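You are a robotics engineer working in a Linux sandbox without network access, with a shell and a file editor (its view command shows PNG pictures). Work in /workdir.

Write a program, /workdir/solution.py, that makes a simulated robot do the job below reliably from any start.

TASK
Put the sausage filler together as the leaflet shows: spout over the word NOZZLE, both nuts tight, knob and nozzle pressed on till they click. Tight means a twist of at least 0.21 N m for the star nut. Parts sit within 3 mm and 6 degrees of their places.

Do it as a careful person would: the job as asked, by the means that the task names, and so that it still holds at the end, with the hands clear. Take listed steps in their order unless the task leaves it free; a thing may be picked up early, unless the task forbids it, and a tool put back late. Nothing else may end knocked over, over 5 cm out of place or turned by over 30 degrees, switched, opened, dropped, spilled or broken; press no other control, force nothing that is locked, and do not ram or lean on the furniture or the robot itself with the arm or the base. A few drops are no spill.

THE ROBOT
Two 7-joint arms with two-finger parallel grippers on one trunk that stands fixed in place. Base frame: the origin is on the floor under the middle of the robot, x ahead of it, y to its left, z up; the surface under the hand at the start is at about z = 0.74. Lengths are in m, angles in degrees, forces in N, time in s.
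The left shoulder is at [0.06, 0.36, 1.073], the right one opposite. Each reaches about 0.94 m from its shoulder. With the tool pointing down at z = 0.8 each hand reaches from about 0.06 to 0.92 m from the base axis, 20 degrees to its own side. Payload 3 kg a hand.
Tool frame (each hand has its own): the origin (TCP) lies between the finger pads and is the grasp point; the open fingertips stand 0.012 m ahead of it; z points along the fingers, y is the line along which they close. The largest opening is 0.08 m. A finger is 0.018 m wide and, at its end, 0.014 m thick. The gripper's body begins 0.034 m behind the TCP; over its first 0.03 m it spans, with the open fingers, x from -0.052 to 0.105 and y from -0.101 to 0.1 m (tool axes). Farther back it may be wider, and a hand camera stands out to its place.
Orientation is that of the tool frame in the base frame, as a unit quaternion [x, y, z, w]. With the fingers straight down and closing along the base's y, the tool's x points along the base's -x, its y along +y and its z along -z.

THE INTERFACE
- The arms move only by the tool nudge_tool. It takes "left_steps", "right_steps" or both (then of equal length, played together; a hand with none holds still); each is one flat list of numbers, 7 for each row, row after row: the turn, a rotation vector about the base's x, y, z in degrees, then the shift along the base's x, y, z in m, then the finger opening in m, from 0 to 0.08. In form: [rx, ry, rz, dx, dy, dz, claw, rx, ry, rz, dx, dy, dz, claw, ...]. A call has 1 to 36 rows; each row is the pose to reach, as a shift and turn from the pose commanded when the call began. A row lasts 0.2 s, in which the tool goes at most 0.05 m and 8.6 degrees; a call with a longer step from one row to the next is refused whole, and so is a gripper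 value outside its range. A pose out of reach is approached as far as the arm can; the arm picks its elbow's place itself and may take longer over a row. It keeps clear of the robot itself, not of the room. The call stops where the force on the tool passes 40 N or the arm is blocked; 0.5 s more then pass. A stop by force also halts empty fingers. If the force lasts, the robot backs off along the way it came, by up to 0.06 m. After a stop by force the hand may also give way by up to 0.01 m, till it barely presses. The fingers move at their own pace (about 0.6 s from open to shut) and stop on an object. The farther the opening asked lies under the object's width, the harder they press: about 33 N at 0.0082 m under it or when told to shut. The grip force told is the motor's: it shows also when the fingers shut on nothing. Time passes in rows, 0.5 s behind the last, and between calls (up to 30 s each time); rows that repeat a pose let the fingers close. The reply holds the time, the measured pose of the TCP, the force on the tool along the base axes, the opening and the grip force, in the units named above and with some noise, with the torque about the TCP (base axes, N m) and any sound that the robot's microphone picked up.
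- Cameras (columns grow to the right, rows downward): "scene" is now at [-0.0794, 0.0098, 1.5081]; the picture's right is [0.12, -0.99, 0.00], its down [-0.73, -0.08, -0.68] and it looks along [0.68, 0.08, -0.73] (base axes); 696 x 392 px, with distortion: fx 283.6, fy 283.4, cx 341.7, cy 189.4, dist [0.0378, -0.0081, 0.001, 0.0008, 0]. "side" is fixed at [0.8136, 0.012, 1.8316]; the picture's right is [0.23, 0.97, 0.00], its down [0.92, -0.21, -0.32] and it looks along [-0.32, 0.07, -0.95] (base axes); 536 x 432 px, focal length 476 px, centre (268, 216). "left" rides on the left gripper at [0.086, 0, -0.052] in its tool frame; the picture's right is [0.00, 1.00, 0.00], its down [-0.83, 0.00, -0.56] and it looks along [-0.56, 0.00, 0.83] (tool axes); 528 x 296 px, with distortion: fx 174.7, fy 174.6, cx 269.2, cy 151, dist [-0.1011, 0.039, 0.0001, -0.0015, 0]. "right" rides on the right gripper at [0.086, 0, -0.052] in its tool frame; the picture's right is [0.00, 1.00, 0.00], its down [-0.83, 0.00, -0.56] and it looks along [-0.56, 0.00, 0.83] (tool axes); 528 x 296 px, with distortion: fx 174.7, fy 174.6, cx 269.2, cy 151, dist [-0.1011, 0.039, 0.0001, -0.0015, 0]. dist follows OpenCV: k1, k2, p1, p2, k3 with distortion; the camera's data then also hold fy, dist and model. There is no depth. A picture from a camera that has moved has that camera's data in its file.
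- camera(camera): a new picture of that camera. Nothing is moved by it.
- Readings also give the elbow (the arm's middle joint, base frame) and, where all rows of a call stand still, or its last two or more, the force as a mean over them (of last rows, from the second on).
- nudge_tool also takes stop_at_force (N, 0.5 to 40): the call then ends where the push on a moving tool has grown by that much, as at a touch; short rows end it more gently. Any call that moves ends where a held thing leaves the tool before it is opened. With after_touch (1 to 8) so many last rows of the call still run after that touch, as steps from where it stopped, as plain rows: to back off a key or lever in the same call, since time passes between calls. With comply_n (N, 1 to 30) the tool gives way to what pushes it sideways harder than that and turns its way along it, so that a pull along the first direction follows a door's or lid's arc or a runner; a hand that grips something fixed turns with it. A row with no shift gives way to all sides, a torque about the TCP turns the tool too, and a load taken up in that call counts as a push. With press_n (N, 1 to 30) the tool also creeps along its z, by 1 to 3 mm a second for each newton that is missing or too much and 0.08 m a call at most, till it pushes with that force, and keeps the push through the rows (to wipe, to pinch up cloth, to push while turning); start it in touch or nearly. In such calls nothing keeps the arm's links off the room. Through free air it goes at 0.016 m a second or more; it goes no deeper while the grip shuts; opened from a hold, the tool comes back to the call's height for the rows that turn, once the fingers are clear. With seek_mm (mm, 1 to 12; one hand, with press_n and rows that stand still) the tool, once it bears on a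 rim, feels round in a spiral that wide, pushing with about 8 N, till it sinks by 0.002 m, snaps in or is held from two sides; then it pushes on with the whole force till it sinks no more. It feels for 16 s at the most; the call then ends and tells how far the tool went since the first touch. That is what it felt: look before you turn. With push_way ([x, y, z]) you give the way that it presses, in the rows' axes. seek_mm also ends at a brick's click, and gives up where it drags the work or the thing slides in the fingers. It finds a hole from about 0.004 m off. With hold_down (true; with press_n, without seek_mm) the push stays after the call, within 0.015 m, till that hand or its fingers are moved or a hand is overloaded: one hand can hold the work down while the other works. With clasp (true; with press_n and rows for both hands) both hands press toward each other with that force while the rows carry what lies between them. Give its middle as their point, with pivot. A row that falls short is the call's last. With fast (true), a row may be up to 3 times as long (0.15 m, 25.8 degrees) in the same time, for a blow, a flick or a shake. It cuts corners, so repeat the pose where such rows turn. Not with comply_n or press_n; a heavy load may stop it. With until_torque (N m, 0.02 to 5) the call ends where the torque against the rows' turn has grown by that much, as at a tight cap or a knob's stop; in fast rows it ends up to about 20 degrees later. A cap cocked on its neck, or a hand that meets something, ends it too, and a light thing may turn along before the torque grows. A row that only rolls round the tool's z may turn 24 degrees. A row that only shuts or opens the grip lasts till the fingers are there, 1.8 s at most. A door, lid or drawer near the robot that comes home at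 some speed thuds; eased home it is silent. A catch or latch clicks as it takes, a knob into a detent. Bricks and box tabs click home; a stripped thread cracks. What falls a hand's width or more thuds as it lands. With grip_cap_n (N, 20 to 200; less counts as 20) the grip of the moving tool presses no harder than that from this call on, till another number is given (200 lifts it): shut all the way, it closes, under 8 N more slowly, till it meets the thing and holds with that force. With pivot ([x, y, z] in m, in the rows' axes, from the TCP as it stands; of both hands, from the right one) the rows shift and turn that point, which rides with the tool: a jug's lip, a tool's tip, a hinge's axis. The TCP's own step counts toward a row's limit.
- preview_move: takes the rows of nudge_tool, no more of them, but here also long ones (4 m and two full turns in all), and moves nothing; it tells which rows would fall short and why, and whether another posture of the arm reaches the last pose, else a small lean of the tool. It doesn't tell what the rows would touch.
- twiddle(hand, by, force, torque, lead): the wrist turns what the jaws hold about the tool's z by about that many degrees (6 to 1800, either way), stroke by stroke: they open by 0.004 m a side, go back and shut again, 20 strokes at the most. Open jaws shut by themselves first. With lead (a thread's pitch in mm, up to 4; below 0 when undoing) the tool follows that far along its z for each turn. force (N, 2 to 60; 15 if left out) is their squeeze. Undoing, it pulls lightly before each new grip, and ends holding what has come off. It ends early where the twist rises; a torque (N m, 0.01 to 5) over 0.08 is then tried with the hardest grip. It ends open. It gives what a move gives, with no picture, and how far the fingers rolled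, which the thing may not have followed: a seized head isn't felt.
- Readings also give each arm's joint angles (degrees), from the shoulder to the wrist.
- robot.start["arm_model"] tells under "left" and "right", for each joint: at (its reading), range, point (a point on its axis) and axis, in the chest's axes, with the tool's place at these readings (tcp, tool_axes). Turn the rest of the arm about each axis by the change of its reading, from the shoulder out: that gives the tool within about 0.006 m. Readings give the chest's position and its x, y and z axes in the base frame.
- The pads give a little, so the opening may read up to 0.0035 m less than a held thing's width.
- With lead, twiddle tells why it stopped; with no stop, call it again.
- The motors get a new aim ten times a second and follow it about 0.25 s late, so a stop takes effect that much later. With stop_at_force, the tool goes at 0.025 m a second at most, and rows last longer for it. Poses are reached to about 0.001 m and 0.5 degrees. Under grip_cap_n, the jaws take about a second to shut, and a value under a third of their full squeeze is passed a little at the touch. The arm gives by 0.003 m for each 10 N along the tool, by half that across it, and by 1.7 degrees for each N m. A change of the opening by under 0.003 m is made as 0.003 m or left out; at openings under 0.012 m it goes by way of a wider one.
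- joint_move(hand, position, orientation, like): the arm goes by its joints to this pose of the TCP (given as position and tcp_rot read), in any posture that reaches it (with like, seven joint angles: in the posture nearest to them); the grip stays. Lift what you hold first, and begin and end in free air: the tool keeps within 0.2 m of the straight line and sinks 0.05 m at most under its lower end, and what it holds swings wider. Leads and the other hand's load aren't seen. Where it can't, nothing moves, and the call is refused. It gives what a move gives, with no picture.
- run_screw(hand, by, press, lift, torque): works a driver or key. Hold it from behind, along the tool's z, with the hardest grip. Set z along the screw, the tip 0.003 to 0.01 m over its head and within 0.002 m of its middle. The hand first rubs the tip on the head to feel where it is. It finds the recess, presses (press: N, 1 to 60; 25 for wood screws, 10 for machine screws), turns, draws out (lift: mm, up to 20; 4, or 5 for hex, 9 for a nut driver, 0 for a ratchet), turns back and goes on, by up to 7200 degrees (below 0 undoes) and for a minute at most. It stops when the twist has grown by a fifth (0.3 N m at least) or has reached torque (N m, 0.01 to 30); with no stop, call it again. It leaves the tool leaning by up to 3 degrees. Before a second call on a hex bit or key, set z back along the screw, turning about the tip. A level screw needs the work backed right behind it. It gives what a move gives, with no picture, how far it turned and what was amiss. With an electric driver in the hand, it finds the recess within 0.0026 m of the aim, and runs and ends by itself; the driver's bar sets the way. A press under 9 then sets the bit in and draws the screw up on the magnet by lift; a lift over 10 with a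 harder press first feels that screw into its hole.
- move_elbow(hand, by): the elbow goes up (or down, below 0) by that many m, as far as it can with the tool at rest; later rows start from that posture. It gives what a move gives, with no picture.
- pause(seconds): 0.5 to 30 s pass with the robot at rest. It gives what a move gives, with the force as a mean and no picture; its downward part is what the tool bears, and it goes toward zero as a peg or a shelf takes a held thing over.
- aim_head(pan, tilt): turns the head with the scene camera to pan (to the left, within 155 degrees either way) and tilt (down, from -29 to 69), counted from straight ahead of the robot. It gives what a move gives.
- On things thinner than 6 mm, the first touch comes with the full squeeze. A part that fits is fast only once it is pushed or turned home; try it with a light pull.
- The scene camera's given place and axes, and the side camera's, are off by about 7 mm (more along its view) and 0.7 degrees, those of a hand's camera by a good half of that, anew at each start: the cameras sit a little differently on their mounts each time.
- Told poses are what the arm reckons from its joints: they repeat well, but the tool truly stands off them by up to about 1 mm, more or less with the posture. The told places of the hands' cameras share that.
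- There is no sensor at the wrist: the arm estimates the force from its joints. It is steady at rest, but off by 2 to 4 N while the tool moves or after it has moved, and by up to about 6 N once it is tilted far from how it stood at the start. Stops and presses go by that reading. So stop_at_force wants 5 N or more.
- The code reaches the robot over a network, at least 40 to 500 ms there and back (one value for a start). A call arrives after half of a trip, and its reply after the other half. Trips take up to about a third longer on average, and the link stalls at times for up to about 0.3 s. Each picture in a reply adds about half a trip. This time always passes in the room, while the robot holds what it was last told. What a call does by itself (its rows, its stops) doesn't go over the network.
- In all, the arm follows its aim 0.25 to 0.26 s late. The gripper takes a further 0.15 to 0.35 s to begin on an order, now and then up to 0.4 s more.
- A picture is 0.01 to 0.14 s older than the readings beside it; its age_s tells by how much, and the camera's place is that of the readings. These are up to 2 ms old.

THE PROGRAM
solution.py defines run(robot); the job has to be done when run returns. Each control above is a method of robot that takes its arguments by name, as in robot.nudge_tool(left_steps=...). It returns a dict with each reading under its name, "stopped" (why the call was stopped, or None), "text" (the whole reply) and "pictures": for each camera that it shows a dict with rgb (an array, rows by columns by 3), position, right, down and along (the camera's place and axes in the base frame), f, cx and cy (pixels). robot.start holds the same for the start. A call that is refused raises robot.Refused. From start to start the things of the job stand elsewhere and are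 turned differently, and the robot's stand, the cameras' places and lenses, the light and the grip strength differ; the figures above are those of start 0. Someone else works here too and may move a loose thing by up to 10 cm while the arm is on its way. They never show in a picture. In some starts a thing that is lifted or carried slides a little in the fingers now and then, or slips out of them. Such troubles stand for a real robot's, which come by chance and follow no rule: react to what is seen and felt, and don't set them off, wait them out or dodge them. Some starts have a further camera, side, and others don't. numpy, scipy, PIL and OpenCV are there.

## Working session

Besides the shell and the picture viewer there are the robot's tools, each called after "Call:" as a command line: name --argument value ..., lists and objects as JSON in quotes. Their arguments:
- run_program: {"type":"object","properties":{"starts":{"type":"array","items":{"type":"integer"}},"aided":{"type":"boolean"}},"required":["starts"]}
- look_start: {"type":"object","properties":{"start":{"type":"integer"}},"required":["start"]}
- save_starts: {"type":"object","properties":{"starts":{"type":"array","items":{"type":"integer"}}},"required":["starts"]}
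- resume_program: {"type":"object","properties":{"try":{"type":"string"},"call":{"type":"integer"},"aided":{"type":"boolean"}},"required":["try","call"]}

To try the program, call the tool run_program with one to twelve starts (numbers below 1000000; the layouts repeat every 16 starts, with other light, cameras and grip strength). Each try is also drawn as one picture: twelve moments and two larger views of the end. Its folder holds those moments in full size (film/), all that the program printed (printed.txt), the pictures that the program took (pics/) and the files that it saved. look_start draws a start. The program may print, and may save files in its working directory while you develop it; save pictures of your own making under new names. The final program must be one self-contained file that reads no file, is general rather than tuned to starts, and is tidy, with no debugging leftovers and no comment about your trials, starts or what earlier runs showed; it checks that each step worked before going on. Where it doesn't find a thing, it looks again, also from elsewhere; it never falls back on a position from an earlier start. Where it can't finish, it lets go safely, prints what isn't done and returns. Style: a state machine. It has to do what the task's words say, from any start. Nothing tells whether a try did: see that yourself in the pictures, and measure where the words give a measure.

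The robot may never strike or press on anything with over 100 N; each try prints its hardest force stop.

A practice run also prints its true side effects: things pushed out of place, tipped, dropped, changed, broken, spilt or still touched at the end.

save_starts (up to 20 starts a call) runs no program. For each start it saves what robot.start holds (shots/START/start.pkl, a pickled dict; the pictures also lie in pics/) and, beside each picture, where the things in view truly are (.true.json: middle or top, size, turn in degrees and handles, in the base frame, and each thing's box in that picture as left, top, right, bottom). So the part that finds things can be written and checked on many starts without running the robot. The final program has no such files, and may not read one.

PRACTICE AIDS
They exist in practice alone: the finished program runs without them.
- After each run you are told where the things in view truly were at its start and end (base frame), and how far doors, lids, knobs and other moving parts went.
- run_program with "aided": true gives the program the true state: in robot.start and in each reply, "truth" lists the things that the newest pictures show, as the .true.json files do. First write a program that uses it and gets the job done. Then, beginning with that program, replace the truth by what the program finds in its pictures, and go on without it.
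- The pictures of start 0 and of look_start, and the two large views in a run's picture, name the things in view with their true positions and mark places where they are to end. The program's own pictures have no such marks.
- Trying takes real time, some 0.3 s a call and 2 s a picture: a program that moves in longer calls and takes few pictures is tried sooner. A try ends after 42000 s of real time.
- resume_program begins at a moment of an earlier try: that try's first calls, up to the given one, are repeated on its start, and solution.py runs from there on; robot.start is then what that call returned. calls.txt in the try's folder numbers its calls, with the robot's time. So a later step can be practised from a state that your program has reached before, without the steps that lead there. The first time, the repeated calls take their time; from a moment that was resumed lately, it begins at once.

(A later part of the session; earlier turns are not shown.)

```bash
cd /workdir && sed -n 1,330p src/60_job.py
```

```text
# ---------------------------------------------------------------- the job

HOME = 2 * MM
PITCH = 1.25
NUT_GRIP, NUT_OPENING = 23 * MM, 47 * MM
STROKE = 108.0
MOST_TWIST = 0.7
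BRACE = 29.0
MOST_ROUNDS = 30


class State(Enum):
    SURVEY = auto()
    PLAN = auto()
    SEARCH = auto()
    SHOVE = auto()
    PICK = auto()
    SET_DOWN = auto()
    AIM = auto()
    INSERT = auto()
    CHECK = auto()
    PINCH = auto()
    PRESS = auto()
    SCREW = auto()
    RECOVER = auto()
    REVIEW = auto()
    GIVE_UP = auto()
    END = auto()


class Job(Worker):
    """The state machine. Each state is the method of its name and returns the next state."""

    def __init__(self, robot):
        super().__init__(robot)
        self.done = 0
        self.part = self.choice = self.shove_plan = self.helper = self.rotation = self.base_on_stand = None
        self.offered, self.trouble = False, None
        self.clicks, self.felt = 0, NEVER
        self.counts = Counter()

    def run(self):
        state = State.SURVEY
        while state is not State.END:
            try:
                state = getattr(self, state.name.lower())()
            except (Setback, self.rig.robot.Refused) as trouble:
                print(f"{state.name.lower()}: {trouble}")
                state, self.trouble = State.RECOVER, trouble

    @property
    def step(self):
        return STEPS[min(self.done, len(STEPS) - 1)]

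    def tally(self, *what):
        """Counts one more of these within the present step, and tells how many there have been."""
        self.counts[(self.done, *what)] += 1
        return self.counts[(self.done, *what)]

    # ------------------------------------------------------------ finding and choosing

    def survey(self):
        groups = self.sweep(self.glimpse_stand())
        self.scene = self.take_stock(groups, self.calibrate(groups))
        return State.PLAN

    def plan(self):
        if self.done == len(STEPS):
            return State.REVIEW
        if self.tally("rounds") > MOST_ROUNDS:
            return State.GIVE_UP
        if self.hand.wound:
            self.park(self.hand)
        scene, self.offered = self.scene, False
        parts = self.parts_in_order()
        for thing in [scene.stand, *parts]:
            if not thing.sure and (thing in (scene.stand, parts[0]) or self.tally("doubts", id(thing)) <= 2):
                self.part = thing
                return State.SEARCH
        if self.on_its_way(parts[0].pose):
            self.part, self.offered = parts[0], True
            return State.CHECK
        if self.done == 0:
            for k, part in list(enumerate(parts))[1:]:
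                if part.sure and self.counts[0, "settled", k] < 2:
                    self.tally("settled", k)
                    later = self.best_plan(scene.after(STEPS[:k], parts[:k]), STEPS[k], part)
                    state = None if later and later.room >= AMPLE else self.make_room(STEPS[k], part, later)
                    if state:
                        return state
                    self.tally("settled", k)
        self.part, self.choice = parts[0], self.best_plan(scene, self.step, parts[0])
        if self.choice:
            return State.PICK
        return self.make_room(self.step, parts[0]) or self.clear_away(parts[0]) or State.GIVE_UP

    def parts_in_order(self):
        """The loose parts, one for each step that is still to come."""
        left = sorted(self.scene.loose, key=lambda thing: 9.0 if thing.pose is None else thing.pose[1, 3] - self.on_its_way(thing.pose))
        parts = []
        for step in STEPS[self.done:]:
            parts.append(next(thing for thing in left if thing.kind == step.kind and thing not in parts))
        return parts

    def best_plan(self, scene, step, part):
        """Straight into the seat where there is room for that, else by way of a better place on the board."""
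        planner = Planner(scene, self.arms, part)
        direct = planner.plan(step, True)
        if direct and direct.cost < 20 and (direct.room >= AMPLE or self.counts[self.done, "moved", id(part)] >= 2):
            return direct
        return max(filter(None, (direct, planner.plan(step, False))), default=None,
                   key=lambda plan: (min(plan.room, AMPLE), -plan.cost + 8 * plan.direct))

    def make_room(self, step, part, later=None):
        """The state that brings an awkward part to a better place now, or None."""
        planner = Planner(self.scene, self.arms, part)
        relay = planner.plan(step, False)
        if relay and relay.room > (later.room + MM if later else 0):
            self.part, self.choice = part, relay
            return State.PICK
        self.shove_plan = planner.shove() if part.kind == "nozzle" and not later and self.tally("shoves") <= 6 else None
        if self.shove_plan:
            self.part = part
            return State.SHOVE
        return None

    def clear_away(self, part):
        """The state that moves the part's nearest neighbour out of the way, or None."""
        near = [thing for thing in self.scene.loose if thing is not part and thing.sure and flat(thing.middle - part.middle) < 0.14]
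        for thing in sorted(near, key=lambda thing: flat(thing.middle - part.middle)):
            self.part, self.choice = thing, Planner(self.scene, self.arms, thing).plan(None, False)
            if self.choice:
                return State.PICK
        return None

    def search(self):
        part, scene, mistaken = self.part, self.scene, []
        if part is scene.stand:
            return State.PLAN if self.refind_stand() or self.tally("lost stand") < 3 else State.GIVE_UP
        if self.look_closely(part):
            return State.PLAN
        for _ in range(2):
            self.look_everywhere(part, mistaken)
            if self.look_closely(part):
                return State.PLAN
            mistaken += [part.pose] * (part.pose is not None)
        part.pose = scene.stand.pose
        scene.drop(part)
        return State.PLAN if self.tally("lost", id(part)) < 3 else State.GIVE_UP

    # ------------------------------------------------------------ handling loose parts

    def come_over(self, arm, grasp, opening):
        """Brings the hand to just over its pose on the part, looking on the way; False if things have changed."""
        part, views = self.part, []
        for height in (None, HOVER, 0.025):
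            tool = part.pose @ grasp
            if height is None:
                self.travel(arm, raised(tool, max(self.scene.loose_top() + 0.03 - tool[2, 3], 0.1)), opening)
            else:
                self.go(arm, raised(tool, height), step=0.02)
            views.append(arm.look())
            if height is None:
                doubts = sum(not thing.sure for thing in self.scene.loose)
                self.notice_changes(views[0], part)
                if sum(not thing.sure for thing in self.scene.loose) > doubts and self.tally("changes") <= 2:
                    return False
                if part.kind == "head" and abs(spout_turn(part.pose, views, self.scene.others(part))) > 20 and self.tally("turned") <= 2:
                    part.sure = False
                    return False
            if not self.follow(part, views[-2:], 0.15 if height == 0.025 else 0.28):
                return False
        return True

    def shove(self):
        """Pushes the lying part along by one end with the shut fingers."""
        arm, tool, shift = self.shove_plan
        part = self.part
        behind = inverse(part.pose) @ tool
        if not self.come_over(arm, behind, 0.0):
            return State.PLAN
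        tool, part.sure = part.pose @ behind, False
        if not self.feel(arm, tool, step=2.5 * MM) or arm.position[2] < tool[2, 3] + 3 * MM:
            tool = raised(tool, max(arm.position[2] - tool[2, 3], 0) * 1.5)
            self.feel(arm, shifted(tool, shift), 6, 4 * MM)
            part.pose = shifted(part.pose, (arm.position - tool[:3, 3] - unit(shift) * RUN_UP) * (1, 1, 0))
            self.go(arm, shifted(arm.pose, -unit(shift) * 4 * MM))
        self.go(arm, raised(arm.pose, HOVER), step=0.015)
        self.counts[self.done, "settled", len(STEPS) - 1] = 0
        return State.PLAN

    def pick(self):
        arm, grasp, part = self.choice.arm, self.choice.grasp, self.part
        part.failed.append((arm, part.pose @ grasp.pose))
        if not self.come_over(arm, grasp.pose, min(grasp.width + PLAY, OPEN)):
            part.failed.pop()
            return State.PLAN
        tool = part.pose @ grasp.pose
        self.edge_to(arm, raised(tool, 0.025))
        if self.feel(arm, tool, step=2.5 * MM):
            if arm.position[2] > tool[2, 3] + 2 * MM:
                raise Setback(f"the fingers met something on their way to the {part.kind}")
            self.go(arm, raised(arm.pose, MM))
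        arm.grip(0.0)
        if arm.opening > grasp.width + 6 * MM:
            arm.grip(0.0)
        if not 0.4 * grasp.width < arm.opening < grasp.width + 6 * MM:
            raise Setback(f"the fingers didn't shut on the {part.kind}")
        self.load = load = Load(arm, part, held_by(grasp._replace(pose=inverse(part.pose) @ arm.pose)))
        stuck = self.feel(arm, raised(arm.pose, 0.04), 11, 5 * MM)
        if stuck or self.see_load(arm.look()) < SEEN:
            self.land(load.source)
            raise Setback(f"the {part.kind} doesn't come up")
        return State.AIM if self.choice.direct else State.SET_DOWN

    def set_down(self):
        """Sets the held part on a free place, else back where it was, else on whatever is under it."""
        load, arm = self.load, self.load.arm
        planner = Planner(self.scene, self.arms, load.part)
        spots = planner.spots()
        self.tally("moved", id(load.part))
        load.landings += 1
        tool = planner.put_down(arm, load.held, load.width, spots)[1] if load.landings == 1 else None
        if tool is not None:
            self.travel(arm, raised(tool, HOVER))
            for last in (False, True):
                self.see_load(arm.look())
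                better = planner.put_down(arm, load.held, load.width, spots)[1]
                if better is not None and turn_between(better, tool) < 20 and flat(better[:3, 3] - tool[:3, 3]) < 0.03:
                    tool = better
                if not last:
                    self.go(arm, raised(tool, 0.02), step=0.015)
            load.part.failed = load.part.failed[:-1] if not self.choice.direct else load.part.failed
        elif load.landings <= 2:
            tool = load.source
            self.travel(arm, raised(tool, 0.03))
        else:
            tool = raised(arm.pose, self.scene.table_top - arm.position[2])
        self.land(tool)
        return State.PLAN

    def land(self, tool):
        """Lowers the held part till it bears on something, about at this pose of the hand, and lets it go."""
        arm, part = self.load.arm, self.load.part
        self.feel(arm, raised(tool, -8 * MM), 6, 2 * MM)
        self.go(arm, raised(arm.pose, 0.7 * MM))
        part.sure = False
        self.let_go()

    # ------------------------------------------------------------ fitting

    def tool_for(self, out):
        """The tool's pose that has the held part this far out of its seat."""
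        seat = self.scene.seat(self.step)
        return aligned(self.step.kind, shifted(seat, seat[:3, 2] * out), self.load.held, self.rotation)

    def way_left(self, place):
        """How far a part at this place still has to go in."""
        return (inverse(self.scene.seat(self.step)) @ place)[2, 3]

    def on_its_way(self, place):
        """Whether a part at this place sits in its seat or squarely on the way into it."""
        step, off = self.step, inverse(self.scene.seat(self.step)) @ place
        return bool(flat(off[:3, 3]) < (0.015 if step.kind == "plunger" else 6 * MM) and -6 * MM < off[2, 3] < step.clear + 2 * MM
                    and angle(off[:3, 2], EZ) < 10 and (step.kind != "head" or abs(heading(off[:3, 0])) < 12))

    def see_seat(self, views):
        """Refines the held part from the newest view, and its seat from all the views since the stand last moved."""
        scene = self.scene
        self.see_load(views[-1])
        before, base = scene.stand.pose, scene.base(self.step)
        base.pose = before @ self.base_on_stand
        shown = self.track_stand(views[-1:])
        if len(views) == 1 and not shown:
            raise Setback("the stand isn't where it was")
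        if shown and flat(scene.stand.pose[:3, 3] - before[:3, 3]) > 4 * MM:
            del views[:-1]
        self.track_stand(views)
        scene.stand.sure = True
        if base is not scene.stand:
            base.pose = fit(base.shape, base.pose, views, leeway([0.3 * MM, 0.3 * MM, 0.05 * MM], [0.05, 0.05, 0.7]),
                            scene.others(base), (2, 1.5, 1.2))

    def aim(self):
        step, load, arm = self.step, self.load, self.load.arm
        tool = Planner(self.scene, self.arms, load.part).seating(arm, step, load.held)[1]
        if tool is None or self.tally("aims") % 4 == 0:
            return State.SET_DOWN
        self.rotation = tool[:3, :3]
        self.base_on_stand = inverse(self.scene.stand.pose) @ self.scene.base(step).pose
        over = self.tool_for(step.clear + 0.015)
        if step.kind == "nozzle":
            watch = raised(over, 0.05)
        else:
            rise = max(self.scene.rods_cleared - (over @ load.held)[2, 3], 0)
            watch = max((shifted(over, over[:3, 1] * aside + EZ * rise) for aside in (0.05, -0.05, 0.0)),
                        key=lambda t: min(arm.slack(t), 0.01) * 20 - flat(t[:3, 3] - arm.position))
        if not self.helper:
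            self.travel(arm, watch)
        views = [arm.look()]
        self.see_seat(views)
        if step.kind == "nozzle":
            self.brace()
            self.edge_to(arm, watch)
            views.append(arm.look())
            self.see_seat(views)
        else:
            self.go(arm, raised(self.tool_for(step.clear + 0.015), rise), step=0.025)
        for out in dict.fromkeys((step.clear + 0.01, step.clear + 4 * MM)):
            self.edge_to(arm, self.tool_for(out))
            views.append(arm.look())
            self.see_seat(views)
        return State.INSERT

    def brace(self):
        """Has the free hand hold the filler down by its knob, so that it doesn't slide off."""
        if not self.helper:
            busy = self.hand
            knob = next(thing for thing in self.scene.fitted if thing.kind == "knob")
            bearing = Planner(self.scene, [self.other(busy)], knob, [busy]).bearing(STEPS[-2])
            if bearing:
                self.helper, tool, opening = bearing
                self.travel(self.helper, raised(tool, 0.02), opening, [busy])
                self.feel(self.helper, raised(tool, -5 * MM))
                self.helper.push(BRACE, -EZ, hold_down=True)

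    def unbrace(self):
        if self.helper:
            helper, self.helper = self.helper, None
            helper.relax(-EZ)
```

```bash
cd /workdir && sed -n 331,640p src/60_job.py; cat devlog.py
```

```text
            self.go(helper, raised(helper.pose, 0.04), step=0.015)
            self.park(helper, [self.other(helper)])

    def insert(self):
        step, load, arm = self.step, self.load, self.load.arm
        way = -self.scene.seat(step)[:3, 2]
        self.edge_to(arm, self.tool_for(step.clear + 3 * MM))
        if step.clear > step.mouth:
            self.feel(arm, self.tool_for(step.mouth + 3 * MM), step=3 * MM)
        self.offered, self.felt = True, NEVER
        load.part.failed = []
        if not (self.hop_in(way) if step.kind == "plunger" else self.seek_in(way)):
            self.go(arm, shifted(arm.pose, -way * (step.clear + 0.015 - self.way_left(load.pose))), step=5 * MM)
            self.offered = False
            return State.AIM
        if step.push:
            self.push_home(arm, step.push, way, self.way_left(load.pose))
        if step.kind == "nut":
            self.twiddle(arm, 360)
        else:
            self.see_load(arm.look())
        if step.kind == "ring":
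            self.go(arm, raised(arm.pose, MM))
        self.let_go(-arm.pose[:3, 2])
        return State.CHECK

    def seek_in(self, way):
        """Takes the part through the seat's mouth, feeling round for it if need be; tells whether it went in."""
        step, load, arm = self.step, self.load, self.load.arm
        entered = max(step.mouth - 2.5 * MM, step.short + 3 * MM)
        self.feel(arm, self.tool_for(step.short - 4 * MM))
        if self.way_left(load.pose) < entered:
            return True
        arm.push(8, way, seek_mm=4)
        self.mind_load()
        arm.relax(way)
        self.see_load(arm.look())
        left = self.way_left(load.pose)
        if left < entered and not step.push:
            self.feel(arm, shifted(arm.pose, way * max(left - step.short + 4 * MM, MM)))
        return left < entered

    def hop_in(self, way):
        """The same for the long plunger, which would tip in the fingers if it were rubbed on the rim."""
        step, load, arm = self.step, self.load, self.load.arm
        for aside in [np.zeros(3)] + [level(degrees) * 1.7 * MM for degrees in (0, 180, 60, 240, 120, 300)]:
            self.edge_to(arm, shifted(self.tool_for(step.mouth + 3 * MM), aside))
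            self.feel(arm, shifted(self.tool_for(step.mouth - 0.012), aside))
            if self.way_left(load.pose) > step.mouth - 6 * MM:
                arm.push(step.push, way, 1.0)
                self.mind_load()
                arm.relax(way)
            if self.way_left(load.pose) < step.mouth - 6 * MM:
                return True
            self.go(arm, raised(arm.pose, 5 * MM))
            self.see_load(arm.look())
        return False

    def push_home(self, arm, force, way, left):
        """Presses on till the part clicks or goes no farther."""
        start, clicks = arm.position, self.rig.clicks
        for _ in range(10):
            before = arm.position
            arm.push(force, way, 2.0 if left > 0.02 else 1.0)
            self.mind_load()
            if self.rig.clicks > clicks or (arm.position - before) @ way < 0.7 * MM or (arm.position - start) @ way > left + 5 * MM:
                break
        arm.relax(way)

    def locate(self, step, part, views):
        """The part's place on its way into its seat, or where the hand left it, and how well it shows there."""
        seat, others = self.scene.seat(step), self.scene.others(part)

        def shown(place):
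            if part.kind == "plunger":
                return 0.6 * agreement(part.shape, place, views, others)
            return merit(part.kind, place, views, others, 0.5)

        spins = range(0, 72, 9) if step.kind == "nut" else [0]
        guesses = [spun(shifted(seat, seat[:3, 2] * out), spin) for out in np.arange(0, step.clear + MM, 2 * MM) for spin in spins]
        prior = leeway([MM, MM, 2 * MM], [2, 2, 4], seat[:3, :3])
        places = [fit(part.shape, guess, views, prior, others, (3, 2, 1.5, 1.2)) for guess in (max(guesses, key=shown), part.pose)]
        in_line, left_there = ((place, shown(place)) for place in places)
        return left_there if left_there[1] > 1.15 * in_line[1] else in_line

    def check(self):
        """Sees where the part came to rest: in its seat, on its way in, or elsewhere."""
        step, part, scene = self.step, self.part, self.scene
        views = [self.hand.look()]
        self.unbrace()
        views += self.views_of(apply(scene.seat(step), part.shape.cloud), part, 2)
        if not self.track_stand(views):
            return State.PLAN
        place, score = self.locate(step, part, views)
        part.sure = score > SEEN
        if part.sure:
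            part.pose, part.fell = place, False
        elif not part.fell:
            scene.drop(part)
        if not (part.sure and self.on_its_way(place)):
            return State.PLAN
        if step.kind == "nut":
            return State.SCREW
        seat = scene.seat(step)
        off = inverse(seat) @ place
        left = min(off[2, 3], self.felt)
        if step.kind in ("knob", "nozzle"):
            home = self.rig.clicks > self.clicks and left < 2 * HOME
        else:
            home = left < (4 * HOME if step.kind == "ring" else HOME) and angle(off[:3, 2], EZ) < 4
        if not home:
            if self.tally("presses") <= 3:
                return State.PRESS
            if left > 3 * MM or angle(off[:3, 2], EZ) > 6:
                return State.GIVE_UP
        part.pose = spun(seat @ pose(off[:3, 3] * (1, 1, 0) * (step.base == "stand")), heading(off[:3, 0]))
        return State.PINCH if step.kind == "head" else self.advance()

    def pinch(self):
        """Brings the spout right over the word by shutting the fingers on it, which turns the head in its seat."""
        scene, head = self.scene, self.part
        straight = pose(head.pose[:3, 3], scene.stand.pose[:3, :3])
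        planner = Planner(scene, self.arms, head)
        ways = [(arm, straight @ at_mm(-49, 0, 21.5, attitude(yaw, tilt))) for arm in self.arms for yaw in (0, 180) for tilt in (0, 12)]
        cost, arm, tool = min(((planner.strain(arm, tool, 0.04) + 2 * (arm is not self.hand), arm, tool) for arm, tool in ways),
                              key=lambda way: way[0])
        if cost == NEVER:
            return self.clear_away(head) or self.advance()
        self.travel(arm, raised(tool, 0.04), 0.04)
        self.edge_to(arm, raised(tool, 0.025))
        self.edge_to(arm, tool)
        arm.grip(0.0)
        width = arm.opening
        arm.grip(0.04)
        self.go(arm, raised(tool, 0.045), step=0.015)
        if not 0.012 < width < 0.023:
            head.sure = False
            return State.PLAN
        head.pose = straight
        return self.advance()

    def advance(self):
        self.scene.loose.remove(self.part)
        self.scene.fitted.append(self.part)
        self.done, self.clicks, self.felt = self.done + 1, self.rig.clicks, NEVER
        self.scene.struck_at = self.scene.board_top
        return State.PLAN

    def press(self):
        """Presses the part home with the fingertips."""
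        step, scene = self.step, self.scene
        bearing = Planner(scene, self.arms, self.part).bearing(step)
        if bearing is None:
            return State.CHECK
        arm, tool, opening = bearing
        way = -scene.seat(step)[:3, 2]
        self.travel(arm, shifted(tool, -way * 0.015), opening)
        if step.kind == "nozzle":
            self.brace()
        if self.feel(arm, shifted(tool, way * 0.01)):
            self.push_home(arm, min(step.push + 6, 30), way, self.way_left(self.part.pose))
            if step.kind != "nozzle":
                self.felt = self.way_left(shifted(self.part.pose, arm.position - tool[:3, 3]))
        self.go(arm, shifted(arm.pose, -way * 0.015), raised(shifted(arm.pose, -way * 0.015), 0.04), step=0.01)
        return State.CHECK

    # ------------------------------------------------------------ the nuts

    def twiddle(self, arm, degrees):
        self.rig.call("twiddle", hand=arm.side, by=float(degrees), lead=PITCH)
        arm.claw = arm.opening

    def see_nut(self, arm, nut):
        """How far the nut's foot stands over the bar, and how the nut is turned on the stand."""
        scene, view = self.scene, arm.look()
        others = scene.others(nut)
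        guess = search(nut.shape, [spun(nut.pose, spin) for spin in range(0, 72, 6)], [view],
                       lattice((MM, MM), (MM, MM), (3 * MM, 0.5 * MM)), others)[0]
        nut.pose = fit(nut.shape, guess, [view], leeway([0.4 * MM, 0.4 * MM, 2 * MM], [0.3, 0.3, 5]), others, (2, 1.5, 1.2))
        if merit("nut", nut.pose, [view], others) < 0.7 * SEEN or not self.track_stand([view]):
            raise Setback("the nut doesn't show on its rod")
        return self.way_left(nut.pose), heading((inverse(scene.stand.pose) @ nut.pose)[:3, 0])

    def stroke_start(self, arm, nut):
        """The pose on the nut from which a stroke keeps the fingers away from the plunger's rod."""
        return pose(nut.pose[:3, 3] + EZ * NUT_GRIP, self.scene.stand.pose[:3, :3] @ attitude(STROKE / 2 - 90 * arm.sign))

    def reach_round(self, nut):
        """Brings the open fingers round the nut; gives the arm."""
        arm = min(self.arms, key=lambda arm: arm.awkwardness(self.stroke_start(arm, nut)) + (arm is not self.hand))
        self.travel(arm, raised(self.stroke_start(arm, nut), 0.04), NUT_OPENING)
        self.see_nut(arm, nut)
        self.edge_to(arm, raised(self.stroke_start(arm, nut), 0.02))
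        self.edge_to(arm, self.stroke_start(arm, nut))
        return arm

    def run_down(self, nut):
        """Screws the nut down till it stands just over the bar."""
        arm = self.reach_round(nut)
        for _ in range(8):
            left = self.see_nut(arm, nut)[0]
            if left < MM:
                return self.go(arm, raised(arm.pose, 0.04), step=0.015)
            self.go(arm, self.stroke_start(arm, nut), claw=NUT_OPENING)
            self.twiddle(arm, np.clip((left / MM - 0.6) / PITCH * 360, 90, 720))
            nut.pose = pose([*nut.pose[:2, 3], arm.position[2] - NUT_GRIP], nut.pose[:3, :3])
        raise Setback("the nut doesn't run down")

    def tighten(self, nut):
        """Gives the nut a few strokes with the hardest grip, as long as it follows them; tells whether it turned at all."""
        arm = self.reach_round(nut)
        spin, strokes = self.see_nut(arm, nut)[1], 0
        while strokes < 3:
            start, before = self.stroke_start(arm, nut), spin
            self.go(arm, start, within=0.5 * MM, claw=NUT_OPENING)
            arm.grip(0.0)
            stopped = arm.move(raised(spun(start, STROKE), -PITCH * MM * STROKE / 360), spin=6, until_torque=MOST_TWIST)
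            arm.grip(NUT_OPENING)
            left, spin = self.see_nut(arm, nut)
            if stopped or abs(wrap(spin - before, PERIOD["nut"])) < 10:
                if left > 3 * MM:
                    raise Setback("the nut jams over the bar")
                break
            strokes += 1
        self.go(arm, raised(arm.pose, 0.04), step=0.015)
        return strokes > 0

    def screw(self):
        """The first nut stops short of the bar, which it would tilt; then both are tightened by turns till neither gives."""
        self.run_down(self.part)
        nuts = [thing for thing in self.scene.fitted if thing.kind == "nut"] + [self.part]
        if len(nuts) == 1:
            return self.advance()
        firm = 0
        for nut in nuts * 7:
            firm = 0 if self.tighten(nut) else firm + 1
            if firm == 2:
                return self.advance()
        return State.GIVE_UP

    # ------------------------------------------------------------ trouble and the end

    def recover(self):
        if self.tally("setbacks") > 12:
            return State.GIVE_UP
        if self.scene is None:
            return State.SURVEY
        if self.load and not self.come_out():
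            return State.SET_DOWN
        self.come_clear()
        if self.offered or self.part and self.part.fell and flat(self.part.pose[:3, 3] - self.scene.seat(self.step)[:3, 3]) < 0.04:
            return State.CHECK
        if self.part in self.scene.loose and not isinstance(self.trouble, OutOfReach):
            self.part.sure = False
        return State.PLAN

    def come_out(self):
        """Lets the held part go if it is through its seat's mouth, and tells so; else draws it back into free air."""
        self.mind_load()
        load = self.load
        if self.offered and self.on_its_way(load.pose) and self.way_left(load.pose) < self.step.mouth - 3 * MM:
            self.let_go(-load.arm.pose[:3, 2])
            return True
        way = self.scene.seat(self.step)[:3, 2] if self.offered else EZ
        self.offered = False
        self.feel(load.arm, shifted(load.arm.pose, way * 0.025), 15, 5 * MM)
        self.unbrace()
        return False

    def come_clear(self):
        """Lifts the empty hand that is at work, opening it first if it is shut on something."""
        arm = self.hand
        if arm.opening > arm.claw + 3 * MM and not isinstance(self.trouble, Slip):
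            arm.grip(arm.opening + 0.012)
        if arm.position[2] < self.scene.rods_cleared + 0.06:
            self.feel(arm, raised(arm.pose, 0.045), 15, 5 * MM)
        self.unbrace()

    def review(self):
        """With the hands clear, sees that the parts on the outside are still in their seats."""
        scene = self.scene
        views = self.views_of(np.vstack([apply(thing.pose, thing.shape.cloud) for thing in scene.fitted[-5:]]), None, 3)
        self.track_stand(views)
        amiss = []
        for step, part in list(zip(STEPS, scene.fitted[1:]))[-4:]:
            place, score = self.locate(step, part, views)
            if score < 0.7 * SEEN or np.linalg.norm(place[:3, 3] - scene.seat(step)[:3, 3]) > 4 * MM:
                amiss.append(step.name)
        for arm in self.arms:
            self.park(arm)
        print("Not seen in place: " + ", ".join(amiss) + "." if amiss else "The sausage filler is put together.")
        return State.END

    def give_up(self):
        print("Not done: " + ", ".join(step.name for step in STEPS[self.done:]) + ".")
        for _ in range(4 if self.scene else 0):
            try:
                if self.load and not self.come_out():
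                    self.set_down()
                self.come_clear()
                for arm in self.arms:
                    self.park(arm)
                break
            except (Setback, self.rig.robot.Refused) as trouble:
                print(f"give_up: {trouble}")
        return State.END


def run(robot):
    Job(robot).run()

# ---- development logging
import pickle, traceback, time as _time, sys as _sys
np.set_printoptions(precision=4, suppress=True, linewidth=170)
T0=_time.time(); LOG=[]; LOGF=open('log.txt','w'); JOB=[None]; JF=open('joints.txt','w',buffering=1)
def note(*a):
    print(*a,file=LOGF); LOGF.flush()
def mm(v): return np.round(np.asarray(v)*1e3,1)
def show(p): return 'None' if p is None else f"{mm(p[:3,3])} ax{np.round(p[:3,2],3)} yaw{heading(p[:3,0]):.1f}"
_call=Rig.call
def _logged(self,tool,**kw):
    r=_call(self,tool,**kw)
    self.n=getattr(self,'n',0)+1
    if r.get('truth'): self.truth=r['truth']
    side='left' if ('left_steps' in kw or kw.get('hand')=='left' or kw.get('camera')=='left') else 'right'
    if tool=='camera':
        c=kw['camera']; arm=getattr(self,c,None); j=JOB[0]
        things=[(t.kind,None if t.pose is None else t.pose.copy(),w) for w,g in (('fix',j.scene.fixtures),('fit',j.scene.fitted),('loose',j.scene.loose)) for t in g] if j and j.scene else []
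        if LOG: LOG[-1].setdefault('after',things)
        LOG.append(dict(n=self.n,side=c,pic=r['pictures'][c],tool=arm and arm.pose,opening=arm and arm.opening,mount=arm and arm.mount,grey=arm and arm.grey,truth=r.get('truth'),things=things,held=j and j.load and (j.load.part.kind,j.load.held.copy())))
        note(f'#{self.n} camera {c} [{len(LOG)-1}]')
    else:
        std=('time','left_','right_','chest','head pan','left joints','right joints','truth')
        extra=' | '.join(l for l in r['text'].split('\n') if not l.startswith(std+('stops so far',))).replace('; the commanded pose now lies on the row\'s line, as far along as the tool got','').replace('the force on the tool changed by as much as was asked','TOUCH')
        o=' '.join(f'{k}={round(v,2) if isinstance(v,float) else v}' for k,v in kw.items() if not k.endswith('steps') and k not in('hand','push_way'))
        note(f"#{self.n} t{r.get('time'):.0f} {tool[:3]} {side[0]} {o or ''} p{mm(r.get(side+'_position'))} F{r.get(side+'_contact_force')} w{r.get(side+'_width')} {extra[:300]}")
        print(self.n,side[0],np.round(r.get(side+'_position'),3),np.round(r.get(side+'_joint angles')).astype(int),np.round(r.get(side+'_elbow'),2),file=JF)
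    return r
Rig.call=_logged
NAMES={'head':'outlet head','ring':'sealing ring','barrel':'filler barrel','plunger':'plunger','bar':'cross bar','bush':'guide bush','nut':'star nut','knob':'plunger knob','nozzle':'filling nozzle','stand':'filler stand'}
def terr(j,t):
    T=[x for x in getattr(j.rig,'truth',[]) if x['name']==NAMES.get(t.kind)]
    if not T or t.pose is None: return ''
    x=min(T,key=lambda x:np.linalg.norm(np.array(x['centre'])-t.middle)); return f"err{np.round((t.middle-x['centre'])*1e3)} tilt{t.tilt:.0f}/{x['tilt']}"+(f" tyaw{x['yaw']+90}" if t.kind in('head','stand') else '')
def _wrap(cls,name,after):
    f=getattr(cls,name)
    def g(self,*a,**k):
        r=f(self,*a,**k); after(self,r,*a); return r
    setattr(cls,name,g)
def _state(name):
    f=getattr(Job,name)
    def g(self):
        if name not in ('plan',): note(f'== {name.upper()} step{self.done} {self.part.kind if self.part else ""}'+(f' {self.choice.arm.side} direct={self.choice.direct} cost{self.choice.cost:.1f} room{self.choice.room*1e3:.0f} lean{angle((self.part.pose@self.choice.grasp.pose)[:3,2],-EZ):.0f} w{self.choice.grasp.width*1e3:.0f}' if name=='pick' else ''))
        if name=='plan':
            SNAP[self.rig.n]=snap(self)
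            note(f'== PLAN step{self.done} after call {self.rig.n}'); print('wall',self.done,round(_time.time()-T0),'cpu',round(_time.process_time()),file=JF)
        try: return f(self)
        except (Setback,self.rig.robot.Refused) as e: note('!! SETBACK',e); raise
    setattr(Job,name,g)
SNAP={}
def snap(j):
    s=j.scene; return dict(done=j.done,board=s.board,arms=[(a.mount,a.grey,a.offset,a.claw) for a in j.arms],things=[(t.kind,None if t.pose is None else t.pose.copy(),w,t.sure) for w,g in (('fix',s.fixtures),('fit',s.fitted),('loose',s.loose)) for t in g])
for _s in State:
    if _s is not State.END: _state(_s.name.lower())
SCORES=[]
def _spy(name):
    f=globals()[name]
    def g(*a,**k):
        r=f(*a,**k); SCORES.append((name[0],r)); return r
    globals()[name]=g
_spy('merit'); _spy('agreement')
def last(c): return next((round(float(v),2) for n,v in SCORES[::-1] if n==c),None)
_wrap(Worker,'follow',lambda j,r,p,v,l: note('  follow',p.kind,[round(float(v),2) for n,v in SCORES[-2:]],show(p.pose),terr(j,p)))
_wrap(Worker,'look_closely',lambda j,r,p: note('  closely',p.kind,r,last('m'),show(p.pose),terr(j,p)))
_wrap(Worker,'see_load',lambda j,r,v: note(f'  load {r:.2f}',show(j.load.held),terr(j,j.load.part)))
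_wrap(Worker,'track_stand',lambda j,r,v: note('  stand',r,[round(float(v),2) for n,v in SCORES[-2:]],show(j.scene.stand.pose),terr(j,j.scene.stand)))
_wrap(Worker,'notice_changes',lambda j,r,v,p: [note('  doubt',t.kind,terr(j,t)) for t in j.scene.loose if not t.sure])
_wrap(Worker,'take_stock',lambda j,r,*a: [note('  stock',t.kind,t.sure,show(t.pose)) for t in r.fitted+r.fixtures+r.loose])
_wrap(Job,'see_seat',lambda j,r,v: note('  base',show(j.scene.base(j.step).pose)))
_wrap(Job,'way_left',lambda j,r,p: j.step.kind=='nut' and not j.load or note(f'  left {r*1e3:.1f}',mm((inverse(j.scene.seat(j.step))@p)[:2,3])))
_wrap(Job,'check',lambda j,r: note('  check',r.name,terr(j,j.part)))
_wrap(Job,'locate',lambda j,r,s,p,v: note(f'  locate {p.kind} {r[1]:.2f} off',show(inverse(j.scene.seat(s))@r[0]),len(v)))
_wrap(Job,'see_nut',lambda j,r,a,n: note(f'  nut gap {r[0]*1e3:.1f} spin {r[1]%72:.0f}'))
RESUME=None
def run(robot):
    j=JOB[0]=Job(robot); j.rig.n=0
    if RESUME:
        R=RESUME; g={w:[] for w in('fix','fit','loose')}
        for k,p,w,s in R['things']: t=Thing(k,None if p is None else np.array(p)); t.sure=s; g[w].append(t)
        sc=Scene(np.array(R['board']),g['fix'][0].pose,g['fit'][0].pose); sc.fixtures,sc.fitted,sc.loose,sc.stand=g['fix'],g['fit'],g['loose'],g['fit'][0]
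        for a,(m,gr,o,c) in zip(j.arms,R['arms']): a.mount,a.grey,a.offset,a.claw=np.array(m),np.array(gr),np.array(o),c
        j.done=R['done']
        def sv(): j.scene=sc; return State.PLAN
        j.survey=sv
    try: j.run()
    except Exception: note(traceback.format_exc()); print(traceback.format_exc()[-600:])
    finally: pickle.dump(LOG,open('log.pkl','wb')); pickle.dump(SNAP,open('snap.pkl','wb'))
```

```bash
cd /workdir && cat t34.py && cat t18.py && cat t19.py && cat t32.py && cat dev.py && cat ed.py && cat build.sh
```

```text
exec(open('/workdir/dev.py').read())
j=job_at('024_start7',97); L=load('024_start7'); part=[t for t in j.scene.loose if t.kind=='ring'][0]; j.scene.drop(part)
vs=[V(L[i]) for i in (95,96,97)]; t0=time.time()
G=perched(part,np.r_[part.middle[:2],0.77],vs,j.scene); print(time.time()-t0)
for g in G:
    p,s=settle('ring',g,vs,j.scene.others(part)); print(apply(g,part.shape.middle),round(angle(g[:3,2],EZ)),'->',apply(p,part.shape.middle),round(angle(p[:3,2],EZ)),round(s,2))
    if g is G[0]: part.pose=p
part.sure=True
c=j.best_plan(j.scene,j.step,part); print(c and (c.arm.side,c.cost,c.direct,c.room,angle((part.pose@c.grasp.pose)[:3,2],-EZ),(part.pose@c.grasp.pose)[:3,3]))
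exec(open('/workdir/dev.py').read())
def desc(P,step,p):
    if not p: return 'NONE'
    t=P.part.pose@p.grasp.pose; lean=angle(t[:3,2],-EZ); h=held_by(p.grasp)
    s=P.seating(p.arm,step,h)[1] if p.direct else P.put_down(p.arm,h,p.grasp.width,P.spots())[1]; sr=P.room(p.arm.boxes(s,p.grasp.width+0.011))[0]
    return f"{p.arm.side[0]}{'' if p.direct else '*'}{p.cost:.0f}"+(f"/r{p.room*1e3:.0f}" if p.room<0.008 else '')+(f"/s{sr*1e3:.0f}" if sr<0.008 and k==0 else '')+(f"/l{lean:.0f}>{angle(s[:3,2],-EZ):.0f}" if lean>3 else '')+(f"/t{angle((s@h)[:3,2],EZ):.0f}/w{p.grasp.width*1e3:.0f}" if not p.direct else '')
for k in map(int,sys.argv[1:]):
    t0=time.time(); sc,rig=true_scene(k); o=f'{k} '; sc0=sc; sc.loose.sort(key=lambda t:t.pose[1,3])
    for step in STEPS:
        part=[t for t in sc.loose if t.kind==step.kind][0]; P=Planner(sc,rig.arms,part); p=P.plan(step,True); o+=f"{step.kind[:4]}:{desc(P,step,p)}"
        if not p or p.room<AMPLE: P0=Planner(sc0,rig.arms,part); o+=f"[now {desc(P0,step,P0.plan(step,False))} later {desc(P,step,P.plan(step,False))}]"
        sc=sc.after([step],[part]); o+=' '
    print(o,f'{time.time()-t0:.0f}s',flush=True)
exec(open('/workdir/dev.py').read())
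for k in (4,11,15):
    t0=time.time(); sc,rig=true_scene(k); part=[t for t in sc.loose if t.kind=='nozzle'][0]; P=Planner(sc,rig.arms,part)
    print(k,part.middle,heading(part.pose[:3,2]),'wall gap',gap(apply(part.pose,part.shape.cloud),sc.walls),[(round(c,1),a.side,round(a.split(t)[1]),round(angle(t[:3,2],-EZ)),round(P.room(a.boxes(t,0))[0]*1e3)) for c,a,t in P.presses()])
    d=P.drag(); print('   ',d and (d[0].side,d[0].split(d[1]),d[2],heading(d[2])),time.time()-t0)
exec(open('/workdir/dev.py').read())
def prof(j,arm,goal,load):
    P=Planner(j.scene,j.arms,j.load and j.load.part); start=arm.pose
    print('start',start[:3,3],arm.split(start)[1],'goal',goal[:3,3],arm.split(goal)[1],arm.slack(goal))
    for h in (0.98,1.02,1.06):
        over=[raised(t,h-t[2,3]) for t in (start,goal)]
        print(h,[(round(min(P.room(arm.boxes(t,max(arm.claw,arm.opening))+placed(t,load)))*1e3),round(arm.slack(t)*1e3)) for t in over[:1]+arm.line(*over,0.06,24)])
    print(P.route(arm,goal,load) is not None)
j=job_at('024_start3',28); j.travel=lambda arm,goal,*a,**k: (prof(j,arm,goal,[load_box(j.load.part,j.load.held)] if j.load else []),1/0)
try: j.aim()
except ZeroDivisionError: pass
j=job_at('024_start6',101); part=[t for t in j.scene.loose if t.kind=='bar'][0]; c=j.best_plan(j.scene,j.step,part); put(j.rig.right,pose([.62,-.58,1.07],attitude()))
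tool=part.pose@c.grasp.pose; print(c.arm.side,c.cost,j.scene.stand.pose[:3,3]); prof(j,c.arm,raised(tool,max(j.scene.loose_top()+0.03-tool[2,3],0.1)),[])
j=job_at('024_start6',83); part=[t for t in j.scene.loose if t.kind=='bar'][0]; P=Planner(j.scene,j.arms,part); print(part.pose[:3,3],j.done)
for a in j.arms:
    for g in fitting_grasps(part): 
        c,t=P.seating(a,j.step,held_by(g)); print(a.side,round(P.pick_cost(a,g),1),round(c,1),round(a.slack(part.pose@g.pose),3),round(a.slack(t),3),round(a.slack(raised(t,0.102)),3))
import glob,pickle,sys,time,json
exec(''.join(open(f).read() for f in sorted(glob.glob('/workdir/src/[0-9]*.py'))))
np.set_printoptions(precision=4, suppress=True, linewidth=170)
def toolpose(r,side): return pose(r[side+'_position'],Rotation.from_quat(r[side+'_tcp_rot']).as_matrix())
def mnt(x): return pose(x[:3],Rotation.from_rotvec(x[3:]).as_matrix())
def overlay(view,items,s=4,pad=12,others=(),box=None,gamma=0.7):
    pts=[]
    for k,(sh,pl) in enumerate(items):
        p,uv,n,rim=outline_in(view,sh,pl,list(others)+[x for j,x in enumerate(items) if j!=k],500); pts.append(uv)
    al=np.vstack(pts) if pts else np.zeros((0,2))
    if box is None:
        if len(al)==0: return np.zeros((20,20,3),np.uint8)
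        box=np.r_[np.maximum(al.min(0)-pad,0),np.minimum(al.max(0)+pad,view.size)].astype(int)
    x0,y0,x1,y1=box
    if s is None or s>20: s=min((s or 400)/max(x1-x0,y1-y0),8)
    im=(255*(view.rgb[y0:y1,x0:x1,::-1]/255.)**gamma).astype(np.uint8)
    im=cv2.resize(im,None,fx=s,fy=s,interpolation=cv2.INTER_CUBIC)
    for u in al:
        q=np.round((u-[x0,y0]+0.5)*s-0.5).astype(int); cv2.rectangle(im,tuple(q),tuple(q+(1 if s>2.5 else 0)),(0,255,0),-1)
    return im[::-1,::-1].copy() if view.tool is not None else im
def sheet(ims,path,width=1600):
    rows=[];cur=[]
    for im in ims:
        if cur and sum(i.shape[1] for i in cur)+im.shape[1]>width: rows.append(cur);cur=[]
        cur.append(im)
    rows.append(cur); out=[]
    W=max(sum(i.shape[1] for i in r) for r in rows)
    for r in rows:
        h=max(i.shape[0] for i in r); a=np.hstack([cv2.copyMakeBorder(i,0,h-i.shape[0],0,0,0) for i in r]); out.append(cv2.copyMakeBorder(a,0,2,0,W-a.shape[1],0))
    cv2.imwrite(path,np.vstack(out))
def refine_profile(shape,obs,reach=2.0,sd=1.0):
    """obs: list of (view,pose,others). prints LS corrections of the profile vertices"""
    offs=np.cumsum([0]+[2*len(l.profile) for l in shape.lathes]); n=offs[-1]; H=np.eye(n)/sd**2; g=np.zeros(n); 
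    for v,pl,others in obs:
        P,uv,nr,rim=outline_in(v,shape,pl,others,1500)
        if len(P)==0: continue
        m,tr=v.match(uv,nr,reach); w=tr/(1+(m/(0.5*reach))**2)*0.3
        slope=np.stack([np.sum((v.project(P+1e-4*e)-uv)*nr,1) for e in np.eye(3)],1)*1e4*MM
        loc=apply(inverse(pl),P)
        for p,sl,mm,ww in zip(loc,slope@pl[:3,:3],m,w):
            best=None
            for li,l in enumerate(shape.lathes):
                q=apply(l.back,p); sc=l.scale[int((math.atan2(q[1],q[0])+np.pi)*360/np.pi)] if not l.round else 1
                rz_=np.array([flat(q)/sc,q[2]]); a=l.profile; b=np.roll(a,-1,0)
                s=np.clip(np.sum((rz_-a)*(b-a),1)/np.maximum(np.sum((b-a)**2,1),1e-12),0,1); d=np.linalg.norm(a+(b-a)*s[:,None]-rz_,axis=1); i=d.argmin()
                if best is None or d[i]<best[0]: best=(d[i],li,i,s[i],l.frame[:3,:3]@unit([q[0],q[1],0])*(1 if l.round else min(sc,1)),l.frame[:3,2])
            _,li,i,s,er,ez=best; J=np.zeros(n); k=len(shape.lathes[li].profile)
            for j,ws in ((i,1-s),((i+1)%k,s)): J[offs[li]+2*j]+=ws*sl@er; J[offs[li]+2*j+1]+=ws*sl@ez
            H+=ww*np.outer(J,J); g+=ww*J*mm
    d=np.linalg.solve(H,g); s=np.sqrt(np.diag(np.linalg.inv(H)))
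    for li,l in enumerate(shape.lathes):
        dd=d[offs[li]:offs[li+1]].reshape(-1,2); ss=s[offs[li]:offs[li+1]].reshape(-1,2)
        print('   ',' '.join(f"({p[0]+e[0]:.1f}{'?' if q[0]>0.6*sd else ''},{p[1]+e[1]:.1f}{'?' if q[1]>0.6*sd else ''})" for p,e,q in zip(l.profile/MM,dd,ss)))
def load(run): return pickle.load(open(glob.glob(f'/workdir/runs/{run}*/log.pkl')[0],'rb'))
def V(e): return View(e['pic'],e['mount'],e['opening'])
def truths(k):
    T={}
    out=[]
    for f in sorted(glob.glob(f'/workdir/shots/{k}/pics/*.true.json')):
        for t in json.load(open(f))['things']:
            key=(t['name'],tuple(t['centre']))
            if key not in T: T[key]=1; out.append(t)
    return out
def surveys(k):
    M,st=pickle.load(open('/workdir/tmp/surveys.pkl','rb'))[k]
    L=pickle.load(open(f'/workdir/runs/{"005" if k<8 else "012"}_start{k}/log.pkl','rb'))
    return [View(l['pic'],M[int(l['side']=='right')],l['opening']) for l in L if l['side']!='scene'],st
def ortho(vs,S,z=0.76,cell=0.002,xr=(0.25,-0.35),yr=(0.62,-0.62)):
    import warnings; warnings.simplefilter('ignore')
    x,y=np.meshgrid(np.arange(*xr,-cell),np.arange(*yr,-cell),indexing='ij'); P=np.dstack([x+S[0],y+S[1],0*x+z]); st=[]
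    for v in vs:
        c=sample(v.rgb.astype(np.float32),v.project(P)); ok=v.sees(P.reshape(-1,3)).reshape(x.shape)&(np.linalg.norm(P-v.eye,axis=2)<0.5); c[~ok]=np.nan; st.append(c)
    return (255*(np.nan_to_num(np.nanmedian(st,0))/255)**0.8).astype(np.uint8)[...,::-1]
def setting(k):
    vs,st=surveys(k); T=truths(k); b=[t for t in T if 'chopping' in t['name']][0]; B=pose([*b['centre'][:2],st[2,3]])
    pts=apply(B,lattice((0.14,0.02),(0.4,0.02),(0,1)))
    for g in (vs[:6],vs[6:]):
        grey=np.median(np.vstack([v.tones(pts[v.sees(pts)]) for v in g]),0)
        for v in g: v.grey=grey.astype(np.float32)
    sc=Scene(B,pickle.load(open("/workdir/tmp/boards.pkl","rb"))[k][1],st)
    return vs,st,B,sc,pickle.load(open('/workdir/tmp/trueposes.pkl','rb'))[k]
class FakeRobot:
    def __init__(s,k): s.start=pickle.load(open(f'/workdir/shots/{k}/start.pkl','rb'))
def true_scene(k):
    _,st=pickle.load(open('/workdir/tmp/surveys.pkl','rb'))[k]; B,Lf=pickle.load(open('/workdir/tmp/boards.pkl','rb'))[k]
    sc=Scene(B,Lf,st)
    for kind,p,a in pickle.load(open('/workdir/tmp/trueposes.pkl','rb'))[k]:
        if angle(p[:3,2],EZ)<4: p=turned(p,swing(p[:3,2],EZ),p[:3,3]); p[2,3]=B[2,3]+{'ring':0.008,'bar':0.014}.get(kind,0)
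        if kind=='barrel' and angle(p[:3,2],EZ)>60 and p[0,2]>0.5: p=p@at_mm(0,0,105,turn(EX,180))
        sc.loose.append(Thing(kind,p))
        if kind in('ring','bar'): sc.fixtures.append(Thing(kind+' rests',pose([*p[:2,3],B[2,3]])))
    sc.fixtures.append(Thing('holder',st@at_mm(-150,-200)))
    return sc,Rig(FakeRobot(k))
def V(e): return View(e['pic'],e['mount'],e['opening'],e.get('grey') if e.get('grey') is not None else (0,0,0))
def things_of(e,after=True): return [(k,p) for k,p,w in (e.get('after') if after and e.get('after') else e['things']) if p is not None]
def job_at(run,i,after=True):
    """a Job as it stood after picture i of the run"""
    L=load(run); k=int(run.split('start')[1])%16; j=Job(FakeRobot(k)); e=L[i]
    S=pickle.load(open(glob.glob(f'/workdir/runs/{run}*/snap.pkl')[0],'rb')); s=S[max([n for n in S if n<=e['n']] or [min(S)])]
    g={w:[] for w in('fix','fit','loose')}
    for kind,p,w in (e['after'] if after and e.get('after') else e['things']): g[w].append(Thing(kind,p))
    sc=Scene(s['board'],g['fix'][0].pose,g['fit'][0].pose); sc.fixtures,sc.fitted,sc.loose,sc.stand=g['fix'],g['fit'],g['loose'],g['fit'][0]
    j.scene=sc; j.done=len(sc.fitted)-1
    for a in j.arms: put(a,e['tool'] if a.side==e['side'] else pose([0.62,0.58*a.sign,1.07],attitude()),e['opening'] if a.side==e['side'] else 0.08)
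    j.hand=getattr(j.rig,e['side'])
    if e['held']:
        part=min([t for t in sc.loose if t.kind==e['held'][0]],key=lambda t:np.linalg.norm(t.middle-e['tool'][:3,3])); j.load=Load(j.hand,part,e['held'][1]); j.part=part; j.hand.claw=0.0
    return j
def put(a,t,opening=None):
    R=a.rig.readings; R[a.side+'_position']=t[:3,3].copy(); R[a.side+'_tcp_rot']=Rotation.from_matrix(t[:3,:3]).as_quat(); a.offset=np.zeros(3)
    R[a.side+'_joint angles']=[0,20,0,100,0,60,a.sign*(a.split(t)[1]-heading(t[:3,3]-a.shoulder))]
    if opening is not None: R[a.side+'_width']=opening; a.claw=opening
def sub(p,a,b):
    p='/workdir/src/'+[f for f in __import__('os').listdir('/workdir/src') if f.startswith(p)][0] if p[0].isdigit() else p
    s=open(p).read(); assert s.count(a)>=1,(p,a[:70]); open(p,'w').write(s.replace(a,b))
def redef(p,name,new,indent='    '):
    """replace a whole def (method by default) by new text"""
    import re,os
    p='/workdir/src/'+[f for f in os.listdir('/workdir/src') if f.startswith(p)][0]; s=open(p).read()
    m=re.search(r'^'+indent+r'def '+name+r'\(.*\n(?:(?:'+indent+r' .*)?\n)*',s,re.M); assert m,name
    old=m.group(0); tail=old[len(old.rstrip('\n')):]
    open(p,'w').write(s[:m.start()]+(new.strip('\n')+tail if new.strip() else '')+s[m.end():])
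#!/bin/bash
# build.sh [run_folder call] : library + logging (+ resume state) -> solution.py
cd /workdir; cat src/[0-9]*.py devlog.py > solution.py
if [ -n "$2" ]; then python3 - "$1" "$2" >> solution.py <<'P'
import pickle,sys,glob,numpy as np
S=pickle.load(open(glob.glob(f'/workdir/runs/{sys.argv[1]}*/snap.pkl')[0],'rb'))[int(sys.argv[2])]
def c(x):
    if isinstance(x,np.ndarray): return x.tolist()
    if isinstance(x,(list,tuple)): return [c(y) for y in x]
    if isinstance(x,dict): return {k:c(v) for k,v in x.items()}
    return x.item() if isinstance(x,np.generic) else x
print('RESUME=',c(S))
P
fi
python3 -c "import ast;ast.parse(open('solution.py').read())"
```

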